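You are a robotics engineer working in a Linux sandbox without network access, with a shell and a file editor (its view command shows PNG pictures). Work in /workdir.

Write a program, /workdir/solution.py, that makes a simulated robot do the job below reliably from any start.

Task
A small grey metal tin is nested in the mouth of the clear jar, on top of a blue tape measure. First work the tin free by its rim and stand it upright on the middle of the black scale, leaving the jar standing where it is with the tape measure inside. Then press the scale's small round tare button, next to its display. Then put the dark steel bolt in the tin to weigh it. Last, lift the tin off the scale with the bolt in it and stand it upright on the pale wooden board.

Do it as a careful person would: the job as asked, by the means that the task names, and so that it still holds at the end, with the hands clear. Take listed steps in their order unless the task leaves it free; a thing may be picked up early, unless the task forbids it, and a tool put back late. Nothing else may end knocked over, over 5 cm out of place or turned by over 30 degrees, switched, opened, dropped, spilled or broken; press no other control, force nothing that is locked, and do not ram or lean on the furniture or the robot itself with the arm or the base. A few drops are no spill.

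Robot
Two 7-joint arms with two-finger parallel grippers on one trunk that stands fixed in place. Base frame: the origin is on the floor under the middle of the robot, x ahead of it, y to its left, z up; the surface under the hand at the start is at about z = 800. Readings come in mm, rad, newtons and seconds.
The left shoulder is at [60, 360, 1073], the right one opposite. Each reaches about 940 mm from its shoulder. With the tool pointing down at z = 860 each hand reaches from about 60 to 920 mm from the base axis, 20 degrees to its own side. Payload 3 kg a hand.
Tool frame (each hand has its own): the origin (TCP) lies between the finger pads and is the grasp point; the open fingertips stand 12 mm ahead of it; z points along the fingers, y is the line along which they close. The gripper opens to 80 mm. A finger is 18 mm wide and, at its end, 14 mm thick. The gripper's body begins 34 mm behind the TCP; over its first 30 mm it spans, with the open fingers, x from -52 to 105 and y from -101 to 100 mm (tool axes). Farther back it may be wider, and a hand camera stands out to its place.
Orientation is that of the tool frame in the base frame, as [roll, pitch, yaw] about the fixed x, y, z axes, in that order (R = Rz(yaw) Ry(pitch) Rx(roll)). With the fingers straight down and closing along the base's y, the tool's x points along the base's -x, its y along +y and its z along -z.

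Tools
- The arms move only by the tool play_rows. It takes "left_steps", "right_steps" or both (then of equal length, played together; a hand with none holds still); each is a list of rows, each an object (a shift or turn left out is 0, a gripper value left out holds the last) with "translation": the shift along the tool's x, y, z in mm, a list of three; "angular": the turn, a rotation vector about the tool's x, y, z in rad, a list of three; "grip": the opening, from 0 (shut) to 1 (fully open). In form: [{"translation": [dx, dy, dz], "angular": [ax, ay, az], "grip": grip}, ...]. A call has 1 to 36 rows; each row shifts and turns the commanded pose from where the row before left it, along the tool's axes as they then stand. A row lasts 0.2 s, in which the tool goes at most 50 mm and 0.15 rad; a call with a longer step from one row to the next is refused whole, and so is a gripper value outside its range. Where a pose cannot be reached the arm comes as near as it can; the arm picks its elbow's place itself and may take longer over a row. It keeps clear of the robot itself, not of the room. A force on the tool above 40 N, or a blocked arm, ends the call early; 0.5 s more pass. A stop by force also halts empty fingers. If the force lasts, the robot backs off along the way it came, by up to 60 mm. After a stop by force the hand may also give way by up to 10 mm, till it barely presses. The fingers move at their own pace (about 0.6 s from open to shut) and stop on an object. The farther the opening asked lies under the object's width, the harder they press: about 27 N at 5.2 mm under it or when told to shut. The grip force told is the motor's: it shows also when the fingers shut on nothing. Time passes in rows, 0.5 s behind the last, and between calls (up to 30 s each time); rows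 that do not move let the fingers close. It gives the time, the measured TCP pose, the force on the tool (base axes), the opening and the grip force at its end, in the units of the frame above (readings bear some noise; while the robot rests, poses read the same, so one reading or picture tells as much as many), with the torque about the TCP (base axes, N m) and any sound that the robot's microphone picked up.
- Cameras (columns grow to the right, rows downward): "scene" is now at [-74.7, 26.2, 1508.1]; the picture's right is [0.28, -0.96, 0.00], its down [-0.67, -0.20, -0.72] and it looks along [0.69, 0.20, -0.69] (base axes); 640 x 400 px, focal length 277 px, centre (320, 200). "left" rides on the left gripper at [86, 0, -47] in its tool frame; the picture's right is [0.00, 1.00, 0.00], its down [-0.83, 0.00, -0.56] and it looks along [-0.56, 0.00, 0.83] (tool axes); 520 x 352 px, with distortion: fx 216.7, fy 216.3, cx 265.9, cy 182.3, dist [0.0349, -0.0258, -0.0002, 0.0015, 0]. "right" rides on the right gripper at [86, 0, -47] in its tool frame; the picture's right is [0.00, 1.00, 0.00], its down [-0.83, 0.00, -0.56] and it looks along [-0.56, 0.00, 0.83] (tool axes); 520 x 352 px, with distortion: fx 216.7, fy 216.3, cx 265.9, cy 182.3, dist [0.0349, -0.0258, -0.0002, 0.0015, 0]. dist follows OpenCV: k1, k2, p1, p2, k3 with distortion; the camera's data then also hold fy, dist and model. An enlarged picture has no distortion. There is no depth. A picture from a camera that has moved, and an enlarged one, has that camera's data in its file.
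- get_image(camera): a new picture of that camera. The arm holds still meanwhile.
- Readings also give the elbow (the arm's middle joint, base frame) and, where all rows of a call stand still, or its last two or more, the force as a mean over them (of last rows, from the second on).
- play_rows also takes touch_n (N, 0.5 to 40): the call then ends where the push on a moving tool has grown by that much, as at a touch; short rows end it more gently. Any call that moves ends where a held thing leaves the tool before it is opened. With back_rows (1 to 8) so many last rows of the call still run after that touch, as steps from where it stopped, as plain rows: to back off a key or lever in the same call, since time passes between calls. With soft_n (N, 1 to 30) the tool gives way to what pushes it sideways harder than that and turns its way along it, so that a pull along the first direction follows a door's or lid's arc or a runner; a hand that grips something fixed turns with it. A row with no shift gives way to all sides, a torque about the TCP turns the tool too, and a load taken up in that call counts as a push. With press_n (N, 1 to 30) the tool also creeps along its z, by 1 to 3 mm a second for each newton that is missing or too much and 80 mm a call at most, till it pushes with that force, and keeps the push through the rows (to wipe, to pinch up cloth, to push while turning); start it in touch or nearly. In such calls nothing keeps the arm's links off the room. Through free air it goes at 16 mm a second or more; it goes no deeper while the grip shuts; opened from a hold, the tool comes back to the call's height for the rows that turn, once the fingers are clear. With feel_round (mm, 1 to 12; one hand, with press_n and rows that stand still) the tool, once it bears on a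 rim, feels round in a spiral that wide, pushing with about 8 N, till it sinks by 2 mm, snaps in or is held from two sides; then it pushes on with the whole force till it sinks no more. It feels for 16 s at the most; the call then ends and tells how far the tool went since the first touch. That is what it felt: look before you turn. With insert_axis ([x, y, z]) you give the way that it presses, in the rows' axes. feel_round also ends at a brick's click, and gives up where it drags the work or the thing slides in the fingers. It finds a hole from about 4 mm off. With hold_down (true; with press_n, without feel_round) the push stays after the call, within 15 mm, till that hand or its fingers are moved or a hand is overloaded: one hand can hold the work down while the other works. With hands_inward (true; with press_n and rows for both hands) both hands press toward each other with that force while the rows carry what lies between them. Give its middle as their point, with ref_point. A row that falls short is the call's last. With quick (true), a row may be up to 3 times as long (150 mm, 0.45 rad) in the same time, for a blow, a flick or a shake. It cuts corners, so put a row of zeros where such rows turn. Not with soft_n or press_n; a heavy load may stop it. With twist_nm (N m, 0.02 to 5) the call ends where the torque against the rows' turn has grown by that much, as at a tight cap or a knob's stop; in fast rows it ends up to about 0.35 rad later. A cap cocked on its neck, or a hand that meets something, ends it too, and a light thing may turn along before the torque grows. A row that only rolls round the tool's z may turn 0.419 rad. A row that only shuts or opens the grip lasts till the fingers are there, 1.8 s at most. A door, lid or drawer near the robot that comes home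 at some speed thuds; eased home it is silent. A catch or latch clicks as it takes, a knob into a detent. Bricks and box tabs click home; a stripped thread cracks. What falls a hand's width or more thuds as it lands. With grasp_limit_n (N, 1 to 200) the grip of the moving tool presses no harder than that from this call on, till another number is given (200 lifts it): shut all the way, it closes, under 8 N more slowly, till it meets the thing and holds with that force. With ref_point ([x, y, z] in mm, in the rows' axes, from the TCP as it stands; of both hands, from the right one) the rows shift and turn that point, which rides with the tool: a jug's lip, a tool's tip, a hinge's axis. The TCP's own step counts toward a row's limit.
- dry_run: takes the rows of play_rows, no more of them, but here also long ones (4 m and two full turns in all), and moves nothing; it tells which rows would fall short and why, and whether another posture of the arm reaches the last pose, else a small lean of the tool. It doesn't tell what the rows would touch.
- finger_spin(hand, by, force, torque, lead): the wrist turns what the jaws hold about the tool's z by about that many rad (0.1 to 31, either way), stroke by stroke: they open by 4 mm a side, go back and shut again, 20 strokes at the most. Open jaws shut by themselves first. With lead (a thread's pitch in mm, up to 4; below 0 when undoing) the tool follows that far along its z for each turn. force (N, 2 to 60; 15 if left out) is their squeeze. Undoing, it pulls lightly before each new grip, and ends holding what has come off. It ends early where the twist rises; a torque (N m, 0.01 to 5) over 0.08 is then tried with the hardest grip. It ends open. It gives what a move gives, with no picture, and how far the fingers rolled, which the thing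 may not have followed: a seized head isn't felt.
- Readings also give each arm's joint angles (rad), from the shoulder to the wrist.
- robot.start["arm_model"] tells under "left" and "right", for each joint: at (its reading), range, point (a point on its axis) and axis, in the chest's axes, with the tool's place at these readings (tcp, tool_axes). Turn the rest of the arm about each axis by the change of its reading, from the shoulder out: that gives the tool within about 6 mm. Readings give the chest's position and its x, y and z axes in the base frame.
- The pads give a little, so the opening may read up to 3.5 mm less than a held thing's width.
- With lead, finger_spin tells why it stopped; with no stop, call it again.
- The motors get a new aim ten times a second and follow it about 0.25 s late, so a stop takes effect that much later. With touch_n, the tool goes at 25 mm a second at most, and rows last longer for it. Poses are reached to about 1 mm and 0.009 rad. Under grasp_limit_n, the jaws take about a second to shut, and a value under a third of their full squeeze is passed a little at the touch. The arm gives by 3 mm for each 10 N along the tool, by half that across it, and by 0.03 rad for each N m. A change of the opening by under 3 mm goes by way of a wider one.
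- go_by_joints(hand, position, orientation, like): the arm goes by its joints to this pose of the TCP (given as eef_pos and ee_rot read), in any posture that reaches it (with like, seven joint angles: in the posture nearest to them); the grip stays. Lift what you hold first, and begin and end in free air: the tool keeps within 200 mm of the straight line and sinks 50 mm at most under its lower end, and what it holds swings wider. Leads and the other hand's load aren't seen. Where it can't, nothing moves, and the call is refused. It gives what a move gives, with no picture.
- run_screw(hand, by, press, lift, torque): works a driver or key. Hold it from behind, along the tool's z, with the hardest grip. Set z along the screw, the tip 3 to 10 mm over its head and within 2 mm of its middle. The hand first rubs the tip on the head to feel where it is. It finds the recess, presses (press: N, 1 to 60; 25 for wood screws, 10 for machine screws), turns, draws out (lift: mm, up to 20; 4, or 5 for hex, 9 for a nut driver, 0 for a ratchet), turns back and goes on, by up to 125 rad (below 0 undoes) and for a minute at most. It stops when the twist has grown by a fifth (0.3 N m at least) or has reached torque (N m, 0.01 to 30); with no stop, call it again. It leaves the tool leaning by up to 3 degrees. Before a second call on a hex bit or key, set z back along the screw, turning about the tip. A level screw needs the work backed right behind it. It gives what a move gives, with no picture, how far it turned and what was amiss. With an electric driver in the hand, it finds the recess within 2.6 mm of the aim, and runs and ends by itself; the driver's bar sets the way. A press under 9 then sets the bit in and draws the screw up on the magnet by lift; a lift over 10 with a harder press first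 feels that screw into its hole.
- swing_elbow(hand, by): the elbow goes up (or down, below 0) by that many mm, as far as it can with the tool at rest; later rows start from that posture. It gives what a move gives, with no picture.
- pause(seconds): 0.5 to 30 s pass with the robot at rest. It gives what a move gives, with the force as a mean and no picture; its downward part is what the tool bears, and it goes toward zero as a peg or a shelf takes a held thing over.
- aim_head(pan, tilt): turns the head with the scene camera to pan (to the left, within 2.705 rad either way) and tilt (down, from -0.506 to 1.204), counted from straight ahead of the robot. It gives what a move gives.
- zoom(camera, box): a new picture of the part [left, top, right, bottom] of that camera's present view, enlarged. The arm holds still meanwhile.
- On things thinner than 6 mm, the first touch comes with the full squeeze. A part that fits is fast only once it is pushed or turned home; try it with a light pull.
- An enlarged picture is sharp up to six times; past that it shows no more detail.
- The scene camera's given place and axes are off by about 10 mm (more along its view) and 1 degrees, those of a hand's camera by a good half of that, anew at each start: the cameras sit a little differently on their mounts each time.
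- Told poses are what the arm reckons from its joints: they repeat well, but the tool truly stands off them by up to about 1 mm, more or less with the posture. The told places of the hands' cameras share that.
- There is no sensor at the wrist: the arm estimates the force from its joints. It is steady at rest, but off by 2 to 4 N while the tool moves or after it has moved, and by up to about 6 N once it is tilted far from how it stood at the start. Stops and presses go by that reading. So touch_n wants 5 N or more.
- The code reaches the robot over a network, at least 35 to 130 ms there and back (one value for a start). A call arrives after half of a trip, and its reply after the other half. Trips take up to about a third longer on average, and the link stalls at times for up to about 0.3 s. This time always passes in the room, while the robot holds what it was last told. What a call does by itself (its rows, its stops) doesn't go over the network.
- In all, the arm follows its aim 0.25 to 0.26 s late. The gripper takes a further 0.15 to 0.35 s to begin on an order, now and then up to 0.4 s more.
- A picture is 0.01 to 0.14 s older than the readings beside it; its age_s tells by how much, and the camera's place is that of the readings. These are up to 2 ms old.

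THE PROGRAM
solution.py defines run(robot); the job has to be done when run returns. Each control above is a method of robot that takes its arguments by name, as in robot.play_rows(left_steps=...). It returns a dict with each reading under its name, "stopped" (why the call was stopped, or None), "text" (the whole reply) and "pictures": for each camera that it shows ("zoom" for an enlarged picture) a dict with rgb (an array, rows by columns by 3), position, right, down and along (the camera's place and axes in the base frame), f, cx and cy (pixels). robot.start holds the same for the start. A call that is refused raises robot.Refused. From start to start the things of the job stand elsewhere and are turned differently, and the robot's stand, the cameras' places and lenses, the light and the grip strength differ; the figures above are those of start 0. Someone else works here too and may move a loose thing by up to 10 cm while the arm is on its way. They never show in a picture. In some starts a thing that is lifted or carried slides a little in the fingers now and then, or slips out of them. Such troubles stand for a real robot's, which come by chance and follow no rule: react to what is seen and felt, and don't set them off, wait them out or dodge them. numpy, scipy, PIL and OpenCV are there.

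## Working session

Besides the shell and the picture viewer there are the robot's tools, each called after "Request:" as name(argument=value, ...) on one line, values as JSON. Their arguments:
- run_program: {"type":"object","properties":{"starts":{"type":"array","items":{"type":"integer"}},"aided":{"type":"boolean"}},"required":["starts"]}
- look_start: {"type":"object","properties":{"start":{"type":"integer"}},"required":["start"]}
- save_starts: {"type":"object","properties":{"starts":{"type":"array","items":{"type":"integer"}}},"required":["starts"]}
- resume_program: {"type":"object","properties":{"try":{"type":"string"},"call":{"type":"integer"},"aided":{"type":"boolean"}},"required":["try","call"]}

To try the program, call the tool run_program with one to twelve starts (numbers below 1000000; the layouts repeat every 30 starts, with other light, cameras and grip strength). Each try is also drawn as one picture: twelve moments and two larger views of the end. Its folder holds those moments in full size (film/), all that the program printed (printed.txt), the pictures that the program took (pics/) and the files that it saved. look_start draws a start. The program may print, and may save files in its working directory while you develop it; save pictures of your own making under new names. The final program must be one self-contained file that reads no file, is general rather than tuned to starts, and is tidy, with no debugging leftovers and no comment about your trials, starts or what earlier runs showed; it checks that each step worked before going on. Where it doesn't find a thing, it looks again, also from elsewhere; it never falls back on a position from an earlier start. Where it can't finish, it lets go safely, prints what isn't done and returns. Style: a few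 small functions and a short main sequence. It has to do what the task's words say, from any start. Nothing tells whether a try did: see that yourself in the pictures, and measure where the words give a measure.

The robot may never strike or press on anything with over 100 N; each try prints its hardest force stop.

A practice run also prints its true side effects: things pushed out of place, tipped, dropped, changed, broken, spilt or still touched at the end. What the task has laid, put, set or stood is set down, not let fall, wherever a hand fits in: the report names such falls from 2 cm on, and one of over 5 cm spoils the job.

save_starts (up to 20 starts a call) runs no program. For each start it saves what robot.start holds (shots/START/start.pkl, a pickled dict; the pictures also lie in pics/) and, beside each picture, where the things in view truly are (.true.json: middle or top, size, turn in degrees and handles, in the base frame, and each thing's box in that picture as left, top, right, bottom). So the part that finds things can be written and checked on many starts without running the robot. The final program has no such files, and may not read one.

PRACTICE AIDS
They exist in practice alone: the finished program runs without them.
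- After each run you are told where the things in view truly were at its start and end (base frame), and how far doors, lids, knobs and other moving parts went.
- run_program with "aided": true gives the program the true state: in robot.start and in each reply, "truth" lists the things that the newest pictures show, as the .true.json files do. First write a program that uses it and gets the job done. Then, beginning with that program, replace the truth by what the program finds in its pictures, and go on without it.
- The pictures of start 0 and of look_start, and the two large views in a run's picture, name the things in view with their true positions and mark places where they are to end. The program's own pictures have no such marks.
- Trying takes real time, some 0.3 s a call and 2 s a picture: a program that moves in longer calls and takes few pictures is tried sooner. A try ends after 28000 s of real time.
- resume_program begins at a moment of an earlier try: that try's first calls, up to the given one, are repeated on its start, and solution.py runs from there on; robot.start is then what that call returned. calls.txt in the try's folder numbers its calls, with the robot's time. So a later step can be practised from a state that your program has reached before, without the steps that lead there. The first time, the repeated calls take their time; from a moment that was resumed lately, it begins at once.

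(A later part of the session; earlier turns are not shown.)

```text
truly, at the start (base frame, mm): small tin middle [809.0, -76.0, 906.0], turned -90.0 degrees; kitchen scale pan top [668.0, 210.0, 818.0], turned -90.0 degrees; kitchen scale tare button middle [564.0, 155.0, 819.0], slid to -0.0 (shut 0.0, open 2.0); bolt middle [849.0, 73.0, 806.0], turned 34.0 degrees; cage base board middle [623.0, -177.0, 807.0], turned 59.0 degrees; bottle cap middle [889.0, -281.0, 995.0], turned -70.0 degrees; brush jar middle [810.0, -80.0, 860.0], turned -90.0 degrees; water bottle middle [889.0, -281.0, 899.0], turned -70.0 degrees; tape measure middle [810.0, -80.0, 837.0], turned -90.0 degrees; kitchen scale middle [650.0, 210.0, 809.0], turned -90.0 degrees
truly, at the end (base frame, mm): small tin middle [625.0, -179.0, 850.0], turned -98.0 degrees; kitchen scale pan top [668.0, 210.0, 818.0], turned -90.0 degrees; kitchen scale tare button middle [564.0, 155.0, 819.0], slid to -0.0 (shut 0.0, open 2.0); bolt middle [621.0, -183.0, 825.0], turned 116.0 degrees; cage base board middle [623.0, -177.0, 807.0], turned 59.0 degrees; kitchen scale middle [650.0, 210.0, 809.0], turned -90.0 degrees; bottle cap middle [889.0, -281.0, 995.0], turned -70.0 degrees
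truly, parts that move: kitchen scale tare button slides from 0 (shut) to 2 (open) mm: -0 at the start, -0 to 1.5 on the way, -0 at the end; long-nose pliers handle turns from 0 (shut) to 30 (open) degrees: 0 at the start, 0 to 0 on the way, 0 at the end; row of wire tips turns from 0 (shut) to 120 (open) degrees: -0 at the start, -0 to -0 on the way, -0 at the end; row of wire tips turns from 0 (shut) to 120 (open) degrees: -0 at the start, -0 to -0 on the way, -0 at the end; row of wire ends turns from 0 (shut) to 100 (open) degrees: -0 at the start, -0 to -0 on the way, -0 at the end; row of wire tips turns from 0 (shut) to 120 (open) degrees: -0 at the start, -0 to -0 on the way, -0 at the end; row of wire tips turns from 0 (shut) to 120 (open) degrees: -0 at the start, -0 to -0 on the way, -0 at the end; row of wire ends turns from 0 (shut) to 100 (open) degrees: -0 at the start, -0 to -0 on the way, -0 at the end
6, 1.23, -0.18, 0.51, -3.1] stop= ['hardest press of base, trunk or arm so far: 31 N']
t=133.6 right pos=[693.7, 180.7, 874.8] F=[-1.8, 0.6, 1.7] w=4.8 gf=38.2 q=[0.59, 0.98, 0.16, 1.23, -0.18, 0.51, -3.1] stop= ['hardest press of base, trunk or arm so far: 31 N']
t=134.7 right pos=[692.9, 180.1, 899.5] F=[-0.6, -1.0, -2.1] w=4.8 gf=37.7 q=[0.59, 0.93, 0.16, 1.25, -0.19, 0.55, -3.1] stop= ['hardest press of base, trunk or arm so far: 31 N']
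MOVED bolt [667.0, 200.0, 828.0] [669.0, 199.0, 852.0] 142.0 141.0
{'name': 'small tin', 'centre': [671.0, 205.0, 877.0], 'size': [74.0, 74.0, 70.0], 'yaw': -73.0, 'tilt': 1, 'foot_top_z': [841.0, 913.0]}
t=138.6 right pos=[633.4, -210.5, 899.3] F=[-1.6, 0.1, -1.8] w=4.8 gf=38.2 q=[0.09, 0.3, 0.15, 2.35, -0.07, 0.05, -3.16] stop= ['hardest press of base, trunk or arm so far: 31 N']
MOVED bolt [669.0, 199.0, 852.0] [620.0, -183.0, 852.0] 141.0 116.0
{'name': 'small tin', 'centre': [624.0, -179.0, 877.0], 'size': [74.0, 74.0, 70.0], 'yaw': -99.0, 'tilt': 0, 'foot_top_z': [842.0, 913.0]}
t=139.4 right pos=[633.4, -211.7, 886.8] F=[-1.8, -1.4, -0.4] w=4.6 gf=37.8 q=[0.11, 0.34, 0.12, 2.35, -0.09, 0.02, -3.15] stop= ['hardest press of base, trunk or arm so far: 31 N']
t=142.2 right pos=[635.4, -211.0, 871.8] F=[-1.6, -1.0, 0.1] w=4.8 gf=38.2 q=[0.1, 0.38, 0.13, 2.34, -0.1, 0.0, -3.14] stop=stopped in row 10 (right hand): the force on the tool changed by as much as was asked; the commanded pose now  ['hardest press of base, trunk or arm so far: 31 N']
   ERR [1.3 0.2 3.8] [0.1 0.2 0.2]
t=143.3 right pos=[634.5, -211.0, 871.8] F=[-1.1, -0.7, 0.3] w=23.8 gf=0.0 q=[0.1, 0.38, 0.13, 2.34, -0.1, -0.0, -3.14] stop= ['hardest press of base, trunk or arm so far: 31 N']
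t=144.7 right pos=[634.3, -211.3, 921.4] F=[-2.0, -1.9, -1.6] w=23.8 gf=0.1 q=[0.05, 0.26, 0.18, 2.35, -0.1, 0.11, -3.14] stop= ['hardest press of base, trunk or arm so far: 31 N']
MOVED bolt [620.0, -183.0, 852.0] [621.0, -183.0, 825.0] 116.0 116.0
SET {'name': 'small tin', 'centre': [625.0, -179.0, 850.0], 'size': [74.0, 74.0, 70.0], 'yaw': -98.0, 'tilt': 0, 'foot_top_z': [815.0, 885.0]} [ 623. -177.  815.]
t=146.0 right pos=[634.9, -211.6, 1001.7] F=[-1.3, -0.3, -1.5] w=23.8 gf=0.2 q=[-0.02, 0.08, 0.27, 2.32, 0.01, 0.31, -3.22] stop= ['hardest press of base, trunk or arm so far: 31 N']
t=150.2 right pos=[479.3, -419.5, 1119.5] F=[0.1, -0.3, -1.9] w=23.8 gf=0.1 q=[-0.24, -0.41, 0.08, 2.37, 0.04, 1.18, -1.74] stop= ['hardest press of base, trunk or arm so far: 31 N']

start 7: the program ran to its end; ended at 138 s after 91 calls; force stops 0; side effects: none; picture: runs/009_start7/film.png
truly, at the start (base frame, mm): small tin middle [859.0, -126.0, 906.0], turned -90.0 degrees; kitchen scale pan top [718.0, 160.0, 818.0], turned -90.0 degrees; kitchen scale tare button middle [614.0, 105.0, 819.0], slid to -0.0 (shut 0.0, open 2.0); bolt middle [903.0, 173.0, 806.0], turned 134.0 degrees; cage base board middle [664.0, -264.0, 807.0], turned -105.0 degrees
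truly, at the end (base frame, mm): small tin middle [667.0, -266.0, 850.0], turned -103.0 degrees; kitchen scale pan top [718.0, 160.0, 818.0], turned -90.0 degrees; kitchen scale tare button middle [614.0, 105.0, 819.0], slid to -0.0 (shut 0.0, open 2.0); bolt middle [676.0, -272.0, 825.0], turned -62.0 degrees; cage base board middle [664.0, -264.0, 807.0], turned -105.0 degrees
truly, parts that move: kitchen scale tare button slides from 0 (shut) to 2 (open) mm: -0 at the start, -0 to 1.6 on the way, -0 at the end; long-nose pliers handle turns from 0 (shut) to 30 (open) degrees: 0 at the start, 0 to 0 on the way, 0 at the end
os=[713.1, 158.0, 981.3] F=[1.0, 1.1, 1.2] w=40.5 gf=0.0 q=[0.64, 1.12, 0.08, 0.59, -0.08, 1.27, -3.12] stop= []
{'name': 'small tin', 'centre': [718.0, 162.0, 853.0], 'size': [74.0, 74.0, 70.0], 'yaw': -70.0, 'tilt': 0, 'foot_top_z': [818.0, 888.0]}
t=117.5 right pos=[740.6, 134.1, 911.3] F=[0.1, 0.5, 0.8] w=40.5 gf=0.1 q=[0.58, 0.94, 0.07, 1.18, -0.05, 0.58, -3.17] stop= []
t=119.8 right pos=[740.0, 134.0, 874.4] F=[0.6, 1.9, 2.5] w=40.5 gf=0.0 q=[0.58, 1.0, 0.07, 1.18, -0.06, 0.53, -3.17] stop= []
t=121.0 right pos=[740.1, 133.9, 874.3] F=[0.1, 2.0, 1.8] w=4.6 gf=26.7 q=[0.57, 1.0, 0.08, 1.18, -0.06, 0.52, -3.17] stop= []
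t=122.3 right pos=[740.3, 133.8, 900.3] F=[-0.3, 1.4, 0.5] w=4.5 gf=26.8 q=[0.58, 0.96, 0.07, 1.18, -0.07, 0.58, -3.15] stop= []
MOVED bolt [729.0, 155.0, 828.0] [732.0, 159.0, 853.0] -23.0 -30.0
{'name': 'small tin', 'centre': [721.0, 161.0, 878.0], 'size': [74.0, 74.0, 70.0], 'yaw': -73.0, 'tilt': 1, 'foot_top_z': [842.0, 914.0]}
t=126.6 right pos=[670.6, -299.8, 898.2] F=[1.1, 2.3, 1.9] w=4.5 gf=27.0 q=[0.06, 0.35, 0.06, 2.28, 0.12, 0.08, -3.31] stop= []
   ERR [ 0.9 -0.2 -2.1] [ 0.2 -0.2  0.2]
MOVED bolt [732.0, 159.0, 853.0] [676.0, -273.0, 851.0] -30.0 -61.0
{'name': 'small tin', 'centre': [667.0, -266.0, 876.0], 'size': [74.0, 74.0, 70.0], 'yaw': -102.0, 'tilt': 1, 'foot_top_z': [841.0, 912.0]}
t=127.5 right pos=[669.2, -299.8, 887.5] F=[0.5, 1.5, 0.6] w=4.5 gf=26.9 q=[0.05, 0.37, 0.06, 2.28, 0.12, 0.05, -3.31] stop= []
t=130.2 right pos=[670.0, -299.9, 871.6] F=[-0.2, 0.5, 2.5] w=4.6 gf=27.3 q=[0.06, 0.41, 0.05, 2.27, 0.1, 0.02, -3.3] stop=stopped in row 10 (right hand): the force on the tool changed by as much as was asked; the commanded pose now  []
   ERR [ 0.3 -0.3  3.6] [ 0.   0.  -0.1]
t=131.4 right pos=[670.1, -299.8, 871.6] F=[0.1, 0.5, 2.3] w=23.6 gf=0.1 q=[0.06, 0.41, 0.05, 2.26, 0.1, 0.04, -3.3] stop= []
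t=132.8 right pos=[669.1, -299.9, 922.0] F=[0.9, 1.8, -0.1] w=23.6 gf=0.1 q=[0.06, 0.29, 0.04, 2.29, 0.08, 0.13, -3.27] stop= []
MOVED bolt [676.0, -273.0, 851.0] [676.0, -272.0, 825.0] -61.0 -62.0
SET {'name': 'small tin', 'centre': [667.0, -266.0, 850.0], 'size': [74.0, 74.0, 70.0], 'yaw': -103.0, 'tilt': 0, 'foot_top_z': [815.0, 885.0]} [ 664. -264.  815.]
t=134.1 right pos=[668.9, -299.4, 1001.6] F=[-0.6, 1.1, 0.0] w=23.6 gf=0.0 q=[0.05, 0.13, 0.05, 2.26, 0.05, 0.32, -3.24] stop= []
t=138.1 right pos=[480.4, -419.8, 1119.4] F=[1.4, 1.2, 0.1] w=23.6 gf=0.1 q=[-0.03, -0.42, -0.1, 2.37, -0.05, 1.18, -1.67] stop= []

start 8: the program ran to its end; ended at 136 s after 89 calls; force stops 0; side effects: none; picture: runs/009_start8/film.png
truly, at the start (base frame, mm): small tin middle [809.0, -76.0, 906.0], turned -90.0 degrees; kitchen scale pan top [668.0, 210.0, 818.0], turned -90.0 degrees; kitchen scale tare button middle [564.0, 155.0, 819.0], slid to -0.0 (shut 0.0, open 2.0); bolt middle [841.0, 186.0, 806.0], turned -122.0 degrees; cage base board middle [623.0, -252.0, 807.0], turned -66.0 degrees; bottle cap middle [889.0, -281.0, 995.0], turned -70.0 degrees; kitchen scale middle [650.0, 210.0, 809.0], turned -90.0 degrees
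truly, at the end (base frame, mm): small tin middle [628.0, -253.0, 850.0], turned -101.0 degrees; kitchen scale pan top [668.0, 210.0, 818.0], turned -90.0 degrees; kitchen scale tare button middle [564.0, 155.0, 819.0], slid to -0.0 (shut 0.0, open 2.0); bolt middle [623.0, -252.0, 825.0], turned -73.0 degrees; cage base board middle [623.0, -252.0, 807.0], turned -66.0 degrees; kitchen scale middle [650.0, 210.0, 809.0], turned -90.0 degrees; bottle cap middle [889.0, -281.0, 995.0], turned -70.0 degrees
truly, parts that move: kitchen scale tare button slides from 0 (shut) to 2 (open) mm: -0 at the start, -0 to 1.5 on the way, -0 at the end; long-nose pliers handle turns from 0 (shut) to 30 (open) degrees: 0 at the start, 0 to 0 on the way, 0 at the end
 base, trunk or arm so far: 39 N']
t=119.3 right pos=[693.3, 182.5, 874.7] F=[-2.0, -1.2, 2.9] w=4.6 gf=28.0 q=[0.59, 0.98, 0.17, 1.23, -0.19, 0.5, -3.1] stop= ['hardest press of base, trunk or arm so far: 39 N']
t=120.5 right pos=[693.7, 183.3, 899.7] F=[-2.1, -1.4, -0.5] w=4.6 gf=27.5 q=[0.58, 0.94, 0.18, 1.23, -0.19, 0.56, -3.09] stop= ['hardest press of base, trunk or arm so far: 39 N']
MOVED bolt [664.0, 207.0, 828.0] [665.0, 207.0, 853.0] -41.0 -42.0
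{'name': 'small tin', 'centre': [671.0, 210.0, 878.0], 'size': [74.0, 74.0, 70.0], 'yaw': -70.0, 'tilt': 1, 'foot_top_z': [842.0, 914.0]}
t=125.0 right pos=[628.3, -286.9, 901.5] F=[-2.0, -0.7, 1.1] w=4.6 gf=28.4 q=[-0.03, 0.26, 0.14, 2.42, -0.09, 0.04, -3.15] stop= ['hardest press of base, trunk or arm so far: 39 N']
   ERR [-1.5  0.5  1.8] [-0.4  0.2  0.1]
MOVED bolt [665.0, 207.0, 853.0] [619.0, -253.0, 854.0] -42.0 -73.0
{'name': 'small tin', 'centre': [624.0, -253.0, 880.0], 'size': [74.0, 74.0, 70.0], 'yaw': -101.0, 'tilt': 2, 'foot_top_z': [843.0, 916.0]}
t=125.8 right pos=[630.0, -287.9, 887.4] F=[-1.3, -0.1, 1.6] w=4.6 gf=28.5 q=[-0.03, 0.3, 0.14, 2.41, -0.09, -0.01, -3.15] stop= ['hardest press of base, trunk or arm so far: 39 N']
t=128.2 right pos=[630.9, -287.3, 873.0] F=[-0.9, -1.0, 2.7] w=4.6 gf=27.7 q=[-0.04, 0.34, 0.14, 2.4, -0.1, -0.04, -3.15] stop=stopped in row 9 (right hand): the force on the tool changed by as much as was asked; the commanded pose now l ['hardest press of base, trunk or arm so far: 39 N']
   ERR [1.1 0.1 5. ] [ 0.4 -0.1 -0.1]
t=129.2 right pos=[630.9, -287.4, 872.9] F=[-0.9, -0.9, 2.8] w=23.7 gf=0.0 q=[-0.04, 0.34, 0.14, 2.4, -0.1, -0.04, -3.15] stop= ['hardest press of base, trunk or arm so far: 39 N']
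t=130.6 right pos=[630.4, -286.9, 923.0] F=[-0.5, -1.8, -0.2] w=23.7 gf=0.0 q=[-0.12, 0.21, 0.23, 2.41, -0.07, 0.09, -3.17] stop= ['hardest press of base, trunk or arm so far: 39 N']
MOVED bolt [619.0, -253.0, 854.0] [623.0, -252.0, 825.0] -73.0 -73.0
SET {'name': 'small tin', 'centre': [628.0, -253.0, 850.0], 'size': [74.0, 74.0, 70.0], 'yaw': -101.0, 'tilt': 0, 'foot_top_z': [815.0, 885.0]} [ 623. -252.  815.]
t=131.8 right pos=[630.4, -286.4, 1002.9] F=[-1.7, -1.9, 0.0] w=23.7 gf=0.1 q=[-0.17, 0.03, 0.3, 2.38, 0.04, 0.3, -3.24] stop= ['hardest press of base, trunk or arm so far: 39 N']
t=135.8 right pos=[479.9, -420.3, 1119.2] F=[-0.3, 0.3, 1.5] w=23.7 gf=0.1 q=[-0.36, -0.42, 0.19, 2.37, 0.09, 1.18, -1.78] stop= ['hardest press of base, trunk or arm so far: 39 N']

start 9: the program ran to its end; ended at 160 s after 102 calls; force stops 0; side effects: none; picture: runs/009_start9/film.png
truly, at the start (base frame, mm): small tin middle [810.0, -126.0, 906.0], turned -90.0 degrees; kitchen scale pan top [668.0, 160.0, 818.0], turned -90.0 degrees; kitchen scale tare button middle [564.0, 105.0, 819.0], slid to -0.0 (shut 0.0, open 2.0); bolt middle [899.0, 106.0, 806.0], turned 0.0 degrees; cage base board middle [667.0, -219.0, 807.0], turned -89.0 degrees; bottle cap middle [889.0, -331.0, 995.0], turned -70.0 degrees; kitchen scale middle [650.0, 160.0, 809.0], turned -90.0 degrees; brush jar middle [810.0, -130.0, 860.0], turned -90.0 degrees; tape measure middle [810.0, -130.0, 837.0], turned -90.0 degrees; water bottle middle [889.0, -331.0, 899.0], turned -70.0 degrees
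truly, at the end (base frame, mm): small tin middle [668.0, -221.0, 850.0], turned -104.0 degrees; kitchen scale pan top [668.0, 160.0, 818.0], turned -90.0 degrees; kitchen scale tare button middle [564.0, 105.0, 819.0], slid to -0.0 (shut 0.0, open 2.0); bolt middle [662.0, -218.0, 825.0], turned 107.0 degrees; cage base board middle [667.0, -219.0, 807.0], turned -89.0 degrees; bottle cap middle [889.0, -331.0, 995.0], turned -70.0 degrees; kitchen scale middle [650.0, 160.0, 809.0], turned -90.0 degrees
truly, parts that move: kitchen scale tare button slides from 0 (shut) to 2 (open) mm: -0 at the start, -0 to 1.5 on the way, -0 at the end; long-nose pliers handle turns from 0 (shut) to 30 (open) degrees: 0 at the start, 0 to 0 on the way, 0 at the end; row of wire tips turns from 0 (shut) to 120 (open) degrees: -0 at the start, -0 to -0 on the way, -0 at the end; row of wire ends turns from 0 (shut) to 100 (open) degrees: -0 at the start, -0 to -0 on the way, -0 at the end; row of wire tips turns from 0 (shut) to 120 (open) degrees: -0 at the start, -0 to -0 on the way, -0 at the end; row of wire ends turns from 0 (shut) to 100 (open) degrees: 0 at the start, 0 to 0 on the way, 0 at the end; row of wire tips turns from 0 (shut) to 120 (open) degrees: -0 at the start, -0 to -0 on the way, -0 at the end; row of wire ends turns from 0 (shut) to 100 (open) degrees: -0 at the start, -0 to -0 on the way, -0 at the end
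stop= []
t=136.9 right pos=[668.1, 158.2, 982.9] F=[1.4, -0.6, -1.3] w=39.6 gf=0.0 q=[0.59, 0.83, 0.19, 1.1, -0.16, 1.05, -3.07] stop= []
{'name': 'small tin', 'centre': [674.0, 162.0, 853.0], 'size': [74.0, 74.0, 70.0], 'yaw': -74.0, 'tilt': 0, 'foot_top_z': [818.0, 888.0]}
t=139.1 right pos=[697.5, 136.0, 909.5] F=[1.2, -0.9, -2.1] w=39.6 gf=0.1 q=[0.52, 0.82, 0.18, 1.41, -0.2, 0.48, -3.08] stop= []
t=141.2 right pos=[697.6, 134.7, 874.9] F=[1.1, -0.4, -0.3] w=39.6 gf=0.1 q=[0.52, 0.88, 0.18, 1.41, -0.22, 0.43, -3.07] stop= []
t=142.5 right pos=[697.7, 134.7, 875.0] F=[1.5, 0.1, -1.2] w=5.0 gf=19.9 q=[0.52, 0.88, 0.18, 1.41, -0.22, 0.43, -3.07] stop= []
t=143.7 right pos=[697.2, 134.5, 900.4] F=[1.0, -0.2, -2.4] w=5.0 gf=19.9 q=[0.52, 0.84, 0.17, 1.41, -0.18, 0.48, -3.1] stop= []
MOVED bolt [668.0, 162.0, 828.0] [669.0, 160.0, 853.0] 136.0 135.0
{'name': 'small tin', 'centre': [676.0, 161.0, 878.0], 'size': [74.0, 74.0, 70.0], 'yaw': -77.0, 'tilt': 1, 'foot_top_z': [843.0, 914.0]}
t=147.8 right pos=[673.7, -254.5, 900.1] F=[0.7, 0.3, -1.7] w=5.0 gf=19.7 q=[0.04, 0.36, 0.12, 2.24, -0.06, 0.1, -3.16] stop= []
MOVED bolt [669.0, 160.0, 853.0] [661.0, -218.0, 853.0] 135.0 107.0
{'name': 'small tin', 'centre': [667.0, -221.0, 878.0], 'size': [74.0, 74.0, 70.0], 'yaw': -104.0, 'tilt': 1, 'foot_top_z': [842.0, 913.0]}
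t=148.7 right pos=[675.6, -253.2, 887.1] F=[1.1, 0.3, -1.2] w=5.0 gf=20.1 q=[0.06, 0.4, 0.1, 2.24, -0.08, 0.06, -3.15] stop= []
t=151.5 right pos=[674.8, -255.1, 872.0] F=[0.4, 0.6, 0.6] w=5.0 gf=19.8 q=[0.05, 0.43, 0.1, 2.23, -0.09, 0.04, -3.15] stop=stopped in row 10 (right hand): the force on the tool changed by as much as was asked; the commanded pose now  []
   ERR [-0.3 -1.   4. ] [-0.   0.  -0.2]
t=152.7 right pos=[674.9, -254.1, 872.1] F=[0.3, -0.1, -0.9] w=24.0 gf=0.0 q=[0.06, 0.44, 0.1, 2.23, -0.09, 0.04, -3.14] stop= []
t=154.1 right pos=[674.5, -254.8, 921.4] F=[0.9, 0.0, -1.8] w=24.0 gf=0.0 q=[-0.0, 0.32, 0.16, 2.24, -0.07, 0.14, -3.17] stop= []
MOVED bolt [661.0, -218.0, 853.0] [662.0, -218.0, 825.0] 107.0 107.0
SET {'name': 'small tin', 'centre': [668.0, -221.0, 850.0], 'size': [74.0, 74.0, 70.0], 'yaw': -104.0, 'tilt': 0, 'foot_top_z': [815.0, 885.0]} [ 667. -219.  815.]
t=155.4 right pos=[674.4, -254.5, 1000.7] F=[1.2, 0.5, -1.7] w=24.0 gf=0.1 q=[-0.06, 0.16, 0.23, 2.22, -0.01, 0.33, -3.21] stop= []
t=159.7 right pos=[480.8, -419.2, 1121.2] F=[-0.4, 0.2, -0.1] w=24.0 gf=0.1 q=[-0.18, -0.41, 0.04, 2.37, 0.02, 1.19, -1.72] stop= []

start 10: the program ran to its end; ended at 152 s after 101 calls; force stops 0; side effects: none; picture: runs/009_start10/film.png
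truly, at the start (base frame, mm): small tin middle [809.0, -126.0, 906.0], turned -90.0 degrees; kitchen scale pan top [668.0, 160.0, 818.0], turned -90.0 degrees; kitchen scale tare button middle [564.0, 105.0, 819.0], slid to -0.0 (shut 0.0, open 2.0); bolt middle [851.0, 80.0, 806.0], turned 5.0 degrees; cage base board middle [625.0, -253.0, 807.0], turned 122.0 degrees; kitchen scale middle [650.0, 160.0, 809.0], turned -90.0 degrees; bottle cap middle [889.0, -331.0, 995.0], turned -70.0 degrees
truly, at the end (base frame, mm): small tin middle [627.0, -255.0, 850.0], turned -98.0 degrees; kitchen scale pan top [668.0, 160.0, 818.0], turned -90.0 degrees; kitchen scale tare button middle [564.0, 105.0, 819.0], slid to -0.0 (shut 0.0, open 2.0); bolt middle [621.0, -258.0, 825.0], turned 110.0 degrees; cage base board middle [625.0, -253.0, 807.0], turned 122.0 degrees; bottle cap middle [889.0, -331.0, 995.0], turned -70.0 degrees; kitchen scale middle [650.0, 160.0, 809.0], turned -90.0 degrees
truly, parts that move: kitchen scale tare button slides from 0 (shut) to 2 (open) mm: -0 at the start, -0 to 1.5 on the way, -0 at the end; long-nose pliers handle turns from 0 (shut) to 30 (open) degrees: 0 at the start, 0 to 0 on the way, 0 at the end; row of wire ends turns from 0 (shut) to 100 (open) degrees: -0 at the start, -0 to -0 on the way, -0 at the end; row of wire tips turns from 0 (shut) to 120 (open) degrees: -0 at the start, -0 to -0 on the way, -0 at the end; row of wire ends turns from 0 (shut) to 100 (open) degrees: -0 at the start, -0 to -0 on the way, -0 at the end; row of wire tips turns from 0 (shut) to 120 (open) degrees: -0 at the start, -0 to -0 on the way, -0 at the end; row of wire ends turns from 0 (shut) to 100 (open) degrees: -0 at the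 start, -0 to -0 on the way, -0 at the end; row of wire tips turns from 0 (shut) to 120 (open) degrees: -0 at the start, -0 to -0 on the way, -0 at the end
, 1.45, -0.03, 0.4, -3.18] stop= ['hardest press of base, trunk or arm so far: 35 N']
t=135.0 right pos=[692.5, 130.7, 874.9] F=[-2.4, 0.0, 0.6] w=4.6 gf=21.9 q=[0.62, 0.85, 0.05, 1.45, -0.03, 0.4, -3.18] stop= ['hardest press of base, trunk or arm so far: 35 N']
t=136.1 right pos=[693.6, 130.7, 899.8] F=[-0.1, -0.1, -0.8] w=4.6 gf=21.8 q=[0.61, 0.81, 0.06, 1.45, -0.04, 0.45, -3.18] stop= ['hardest press of base, trunk or arm so far: 35 N']
MOVED bolt [667.0, 152.0, 828.0] [669.0, 152.0, 852.0] 140.0 139.0
{'name': 'small tin', 'centre': [673.0, 158.0, 878.0], 'size': [74.0, 74.0, 70.0], 'yaw': -68.0, 'tilt': 1, 'foot_top_z': [842.0, 913.0]}
t=140.2 right pos=[630.9, -288.3, 901.4] F=[-2.6, -0.5, -1.8] w=4.6 gf=22.3 q=[0.06, 0.26, 0.08, 2.41, 0.12, 0.04, -3.32] stop= ['hardest press of base, trunk or arm so far: 35 N']
MOVED bolt [669.0, 152.0, 852.0] [620.0, -258.0, 854.0] 139.0 110.0
{'name': 'small tin', 'centre': [626.0, -255.0, 879.0], 'size': [74.0, 74.0, 70.0], 'yaw': -98.0, 'tilt': 1, 'foot_top_z': [844.0, 915.0]}
t=141.0 right pos=[632.1, -288.5, 888.3] F=[-2.3, 0.6, -1.7] w=4.6 gf=21.9 q=[0.08, 0.3, 0.06, 2.4, 0.11, 0.0, -3.3] stop= ['hardest press of base, trunk or arm so far: 35 N']
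t=143.8 right pos=[631.9, -288.8, 871.6] F=[-2.4, -1.0, -0.2] w=4.6 gf=22.0 q=[0.04, 0.34, 0.1, 2.4, 0.11, -0.03, -3.32] stop=stopped in row 11 (right hand): the force on the tool changed by as much as was asked; the commanded pose now  ['hardest press of base, trunk or arm so far: 35 N']
   ERR [ 0.2 -0.4  3.6] [ 0.2 -0.1  0.1]
t=144.9 right pos=[631.8, -288.8, 871.6] F=[-1.6, 0.0, -1.4] w=23.7 gf=0.2 q=[0.04, 0.34, 0.1, 2.4, 0.11, -0.03, -3.32] stop= ['hardest press of base, trunk or arm so far: 35 N']
t=146.3 right pos=[631.6, -288.4, 921.1] F=[-1.4, -0.9, -1.6] w=23.7 gf=0.2 q=[0.03, 0.21, 0.1, 2.41, 0.09, 0.08, -3.29] stop= ['hardest press of base, trunk or arm so far: 35 N']
MOVED bolt [620.0, -258.0, 854.0] [621.0, -258.0, 825.0] 110.0 110.0
SET {'name': 'small tin', 'centre': [627.0, -255.0, 850.0], 'size': [74.0, 74.0, 70.0], 'yaw': -98.0, 'tilt': 0, 'foot_top_z': [815.0, 885.0]} [ 625. -253.  815.]
t=147.6 right pos=[632.4, -288.2, 1001.7] F=[-0.7, -0.1, -1.0] w=23.7 gf=0.1 q=[0.04, 0.04, 0.09, 2.38, 0.06, 0.29, -3.26] stop= ['hardest press of base, trunk or arm so far: 35 N']
t=151.5 right pos=[480.2, -420.8, 1119.8] F=[0.6, 0.9, -0.8] w=23.7 gf=0.1 q=[-0.17, -0.41, 0.02, 2.37, 0.02, 1.18, -1.73] stop= ['hardest press of base, trunk or arm so far: 35 N']

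start 11: the program ran to its end; ended at 161 s after 101 calls; force stops 0; side effects: none; picture: runs/009_start11/film.png
truly, at the start (base frame, mm): small tin middle [759.0, -176.0, 906.0], turned -90.0 degrees; kitchen scale pan top [618.0, 110.0, 818.0], turned -90.0 degrees; kitchen scale tare button middle [514.0, 55.0, 819.0], slid to -0.0 (shut 0.0, open 2.0); bolt middle [772.0, 1.0, 806.0], turned 152.0 degrees; cage base board middle [612.0, -168.0, 807.0], turned 83.0 degrees; bottle cap middle [839.0, -381.0, 995.0], turned -70.0 degrees; kitchen scale middle [600.0, 110.0, 809.0], turned -90.0 degrees; brush jar middle [760.0, -180.0, 860.0], turned -90.0 degrees; water bottle middle [839.0, -381.0, 899.0], turned -70.0 degrees; tape measure middle [760.0, -180.0, 837.0], turned -90.0 degrees; wire frame middle [867.0, -380.0, 812.0], turned -92.0 degrees; wire frame middle [873.0, -372.0, 814.0], turned -84.0 degrees; wire frame middle [863.0, -381.0, 808.0], turned -92.0 degrees; wire frame middle [871.0, -378.0, 810.0], turned -84.0 degrees; wire frame middle [868.0, -382.0, 805.0], turned -91.0 degrees; wire frame middle [863.0, -377.0, 801.0], turned -91.0 degrees
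truly, at the end (base frame, mm): small tin middle [614.0, -168.0, 850.0], turned -87.0 degrees; kitchen scale pan top [618.0, 110.0, 818.0], turned -90.0 degrees; kitchen scale tare button middle [514.0, 55.0, 819.0], slid to -0.0 (shut 0.0, open 2.0); bolt middle [622.0, -165.0, 825.0], turned 106.0 degrees; cage base board middle [612.0, -168.0, 807.0], turned 83.0 degrees; bottle cap middle [839.0, -381.0, 995.0], turned -70.0 degrees; water bottle middle [839.0, -381.0, 899.0], turned -70.0 degrees
truly, parts that move: kitchen scale tare button slides from 0 (shut) to 2 (open) mm: -0 at the start, -0 to 1.5 on the way, -0 at the end; long-nose pliers handle turns from 0 (shut) to 30 (open) degrees: 0 at the start, 0 to 0 on the way, 0 at the end; row of wire tips turns from 0 (shut) to 120 (open) degrees: -0 at the start, -0 to -0 on the way, -0 at the end; row of wire tips turns from 0 (shut) to 120 (open) degrees: -0 at the start, -0 to -0 on the way, -0 at the end; row of wire tips turns from 0 (shut) to 120 (open) degrees: -0 at the start, -0 to -0 on the way, -0 at the end
, -3.0] stop= []
t=138.0 right pos=[615.1, 103.2, 982.4] F=[-0.2, 1.6, 0.8] w=40.3 gf=0.0 q=[0.53, 0.54, 0.19, 1.59, -0.13, 0.85, -3.06] stop= []
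{'name': 'small tin', 'centre': [620.0, 108.0, 853.0], 'size': [74.0, 74.0, 70.0], 'yaw': -64.0, 'tilt': 0, 'foot_top_z': [818.0, 888.0]}
t=140.1 right pos=[642.8, 81.1, 909.5] F=[-1.0, -0.1, -1.3] w=40.3 gf=0.2 q=[0.48, 0.6, 0.17, 1.81, -0.19, 0.31, -3.07] stop= []
t=142.3 right pos=[643.4, 81.2, 875.0] F=[-1.2, -0.1, -0.1] w=40.3 gf=0.0 q=[0.49, 0.67, 0.15, 1.8, -0.21, 0.25, -3.05] stop= []
t=143.7 right pos=[643.4, 81.1, 875.2] F=[-0.1, 0.3, 0.8] w=4.4 gf=32.8 q=[0.48, 0.67, 0.16, 1.8, -0.21, 0.24, -3.06] stop= []
t=145.0 right pos=[642.9, 79.4, 899.7] F=[0.1, 1.0, -1.1] w=4.4 gf=33.0 q=[0.47, 0.62, 0.18, 1.81, -0.22, 0.3, -3.06] stop= []
MOVED bolt [612.0, 108.0, 828.0] [627.0, 112.0, 852.0] -154.0 128.0
{'name': 'small tin', 'centre': [621.0, 106.0, 877.0], 'size': [74.0, 74.0, 70.0], 'yaw': -66.0, 'tilt': 1, 'foot_top_z': [841.0, 913.0]}
t=148.2 right pos=[623.3, -201.2, 898.9] F=[-0.1, 1.1, -0.5] w=4.2 gf=32.7 q=[0.11, 0.29, 0.15, 2.38, -0.07, 0.04, -3.16] stop= []
MOVED bolt [627.0, 112.0, 852.0] [621.0, -166.0, 851.0] 128.0 106.0
{'name': 'small tin', 'centre': [613.0, -169.0, 876.0], 'size': [74.0, 74.0, 70.0], 'yaw': -87.0, 'tilt': 1, 'foot_top_z': [840.0, 912.0]}
t=149.2 right pos=[623.8, -201.5, 887.0] F=[-0.8, 0.0, 0.5] w=4.2 gf=32.7 q=[0.13, 0.32, 0.13, 2.37, -0.09, 0.01, -3.15] stop= []
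t=152.1 right pos=[624.7, -202.7, 872.3] F=[-0.5, -0.1, 1.2] w=4.4 gf=33.1 q=[0.1, 0.36, 0.14, 2.37, -0.09, -0.02, -3.15] stop=stopped in row 10 (right hand): the force on the tool changed by as much as was asked; the commanded pose now  []
   ERR [ 0.9 -0.7  4.3] [0.4 0.2 0.1]
t=153.5 right pos=[624.5, -201.6, 872.3] F=[-0.1, -0.1, 1.0] w=24.3 gf=0.0 q=[0.14, 0.36, 0.12, 2.36, -0.1, -0.01, -3.14] stop= []
t=155.0 right pos=[624.3, -201.8, 922.4] F=[0.8, 1.1, -0.2] w=24.3 gf=0.1 q=[0.06, 0.24, 0.2, 2.38, -0.08, 0.1, -3.16] stop= []
MOVED bolt [621.0, -166.0, 851.0] [622.0, -165.0, 825.0] 106.0 106.0
SET {'name': 'small tin', 'centre': [614.0, -168.0, 850.0], 'size': [74.0, 74.0, 70.0], 'yaw': -87.0, 'tilt': 0, 'foot_top_z': [815.0, 885.0]} [ 612. -168.  815.]
t=156.5 right pos=[623.9, -201.8, 1002.5] F=[-0.9, 2.2, 0.4] w=24.3 gf=0.0 q=[-0.01, 0.06, 0.28, 2.35, 0.04, 0.3, -3.24] stop= []
t=160.8 right pos=[481.0, -421.0, 1120.2] F=[0.1, 0.0, 0.7] w=24.3 gf=0.0 q=[-0.26, -0.41, 0.1, 2.37, 0.04, 1.18, -1.75] stop= []

start 12: the program ran to its end; ended at 135 s after 89 calls; force stops 0; side effects: none; picture: runs/009_start12/film.png
truly, at the start (base frame, mm): small tin middle [759.0, -76.0, 906.0], turned -90.0 degrees; kitchen scale pan top [618.0, 210.0, 818.0], turned -90.0 degrees; kitchen scale tare button middle [514.0, 155.0, 819.0], slid to -0.0 (shut 0.0, open 2.0); bolt middle [750.0, 113.0, 806.0], turned 92.0 degrees; cage base board middle [567.0, -187.0, 807.0], turned -123.0 degrees; bottle cap middle [839.0, -281.0, 995.0], turned -70.0 degrees; brush jar middle [760.0, -80.0, 860.0], turned -90.0 degrees; tape measure middle [760.0, -80.0, 837.0], turned -90.0 degrees; kitchen scale middle [600.0, 210.0, 809.0], turned -90.0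 degrees
truly, at the end (base frame, mm): small tin middle [569.0, -188.0, 850.0], turned -96.0 degrees; kitchen scale pan top [618.0, 210.0, 818.0], turned -90.0 degrees; kitchen scale tare button middle [514.0, 155.0, 819.0], slid to -0.0 (shut 0.0, open 2.0); bolt middle [568.0, -195.0, 825.0], turned 124.0 degrees; cage base board middle [567.0, -187.0, 807.0], turned -123.0 degrees; kitchen scale middle [600.0, 210.0, 809.0], turned -90.0 degrees; bottle cap middle [839.0, -281.0, 995.0], turned -70.0 degrees
truly, parts that move: kitchen scale tare button slides from 0 (shut) to 2 (open) mm: -0 at the start, -0 to 1.6 on the way, -0 at the end; long-nose pliers handle turns from 0 (shut) to 30 (open) degrees: 0 at the start, 0 to 0 on the way, 0 at the end
05.7, 981.7] F=[0.2, 0.4, -0.9] w=39.9 gf=0.1 q=[0.8, 0.78, -0.01, 1.18, 0.0, 1.0, -3.14] stop= []
{'name': 'small tin', 'centre': [619.0, 209.0, 853.0], 'size': [74.0, 74.0, 70.0], 'yaw': -67.0, 'tilt': 0, 'foot_top_z': [818.0, 888.0]}
t=114.7 right pos=[644.5, 183.1, 910.1] F=[0.4, -0.9, -1.6] w=39.9 gf=0.1 q=[0.73, 0.78, 0.02, 1.47, 0.01, 0.46, -3.2] stop= []
t=117.0 right pos=[645.0, 183.7, 874.4] F=[-0.8, -0.4, 0.2] w=39.9 gf=0.1 q=[0.74, 0.85, 0.01, 1.46, 0.05, 0.4, -3.23] stop= []
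t=118.3 right pos=[645.1, 183.4, 874.7] F=[0.3, 1.2, 0.1] w=4.9 gf=22.9 q=[0.74, 0.84, 0.01, 1.46, 0.04, 0.39, -3.22] stop= []
t=119.5 right pos=[644.4, 184.0, 899.9] F=[-0.7, 0.6, -2.5] w=4.9 gf=23.3 q=[0.74, 0.8, 0.01, 1.47, 0.03, 0.43, -3.22] stop= []
MOVED bolt [621.0, 204.0, 828.0] [622.0, 203.0, 853.0] 152.0 151.0
{'name': 'small tin', 'centre': [620.0, 210.0, 878.0], 'size': [74.0, 74.0, 70.0], 'yaw': -69.0, 'tilt': 0, 'foot_top_z': [843.0, 913.0]}
t=123.5 right pos=[579.7, -221.1, 901.8] F=[0.2, 0.3, -1.3] w=4.9 gf=23.1 q=[0.12, 0.18, 0.16, 2.54, 0.14, -0.01, -3.35] stop= []
   ERR [ 1.1 -0.   1.9] [-0.   0.1  0.4]
MOVED bolt [622.0, 203.0, 853.0] [568.0, -195.0, 854.0] 151.0 124.0
{'name': 'small tin', 'centre': [570.0, -188.0, 880.0], 'size': [74.0, 74.0, 70.0], 'yaw': -95.0, 'tilt': 1, 'foot_top_z': [844.0, 915.0]}
t=124.5 right pos=[579.1, -221.4, 886.4] F=[-0.6, -0.3, -1.5] w=4.9 gf=23.3 q=[0.14, 0.22, 0.13, 2.53, 0.12, -0.05, -3.32] stop= []
t=127.3 right pos=[578.9, -220.7, 871.9] F=[-0.6, -0.1, -1.4] w=4.9 gf=23.5 q=[0.13, 0.27, 0.15, 2.53, 0.11, -0.09, -3.32] stop=stopped in row 10 (right hand): the force on the tool changed by as much as was asked; the commanded pose now  []
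   ERR [0.3 0.4 3.9] [ 0.1 -0.1 -0.1]
t=128.5 right pos=[578.9, -221.5, 871.6] F=[-1.3, 0.8, -1.2] w=23.9 gf=0.1 q=[0.12, 0.27, 0.15, 2.53, 0.11, -0.09, -3.32] stop= []
t=129.8 right pos=[578.7, -221.5, 921.9] F=[0.3, -0.3, -2.8] w=23.9 gf=0.0 q=[0.09, 0.13, 0.18, 2.54, 0.11, 0.04, -3.31] stop= []
MOVED bolt [568.0, -195.0, 854.0] [568.0, -195.0, 825.0] 124.0 124.0
SET {'name': 'small tin', 'centre': [569.0, -188.0, 850.0], 'size': [74.0, 74.0, 70.0], 'yaw': -96.0, 'tilt': 0, 'foot_top_z': [815.0, 885.0]} [ 567. -187.  815.]
t=131.1 right pos=[578.5, -221.0, 1001.8] F=[-0.5, -0.8, -1.3] w=23.9 gf=0.0 q=[0.07, -0.07, 0.2, 2.51, 0.13, 0.26, -3.31] stop= []
t=135.2 right pos=[480.6, -419.6, 1118.9] F=[-0.8, 0.2, 0.2] w=23.9 gf=0.0 q=[-0.35, -0.42, 0.19, 2.37, 0.09, 1.18, -1.78] stop= []
```

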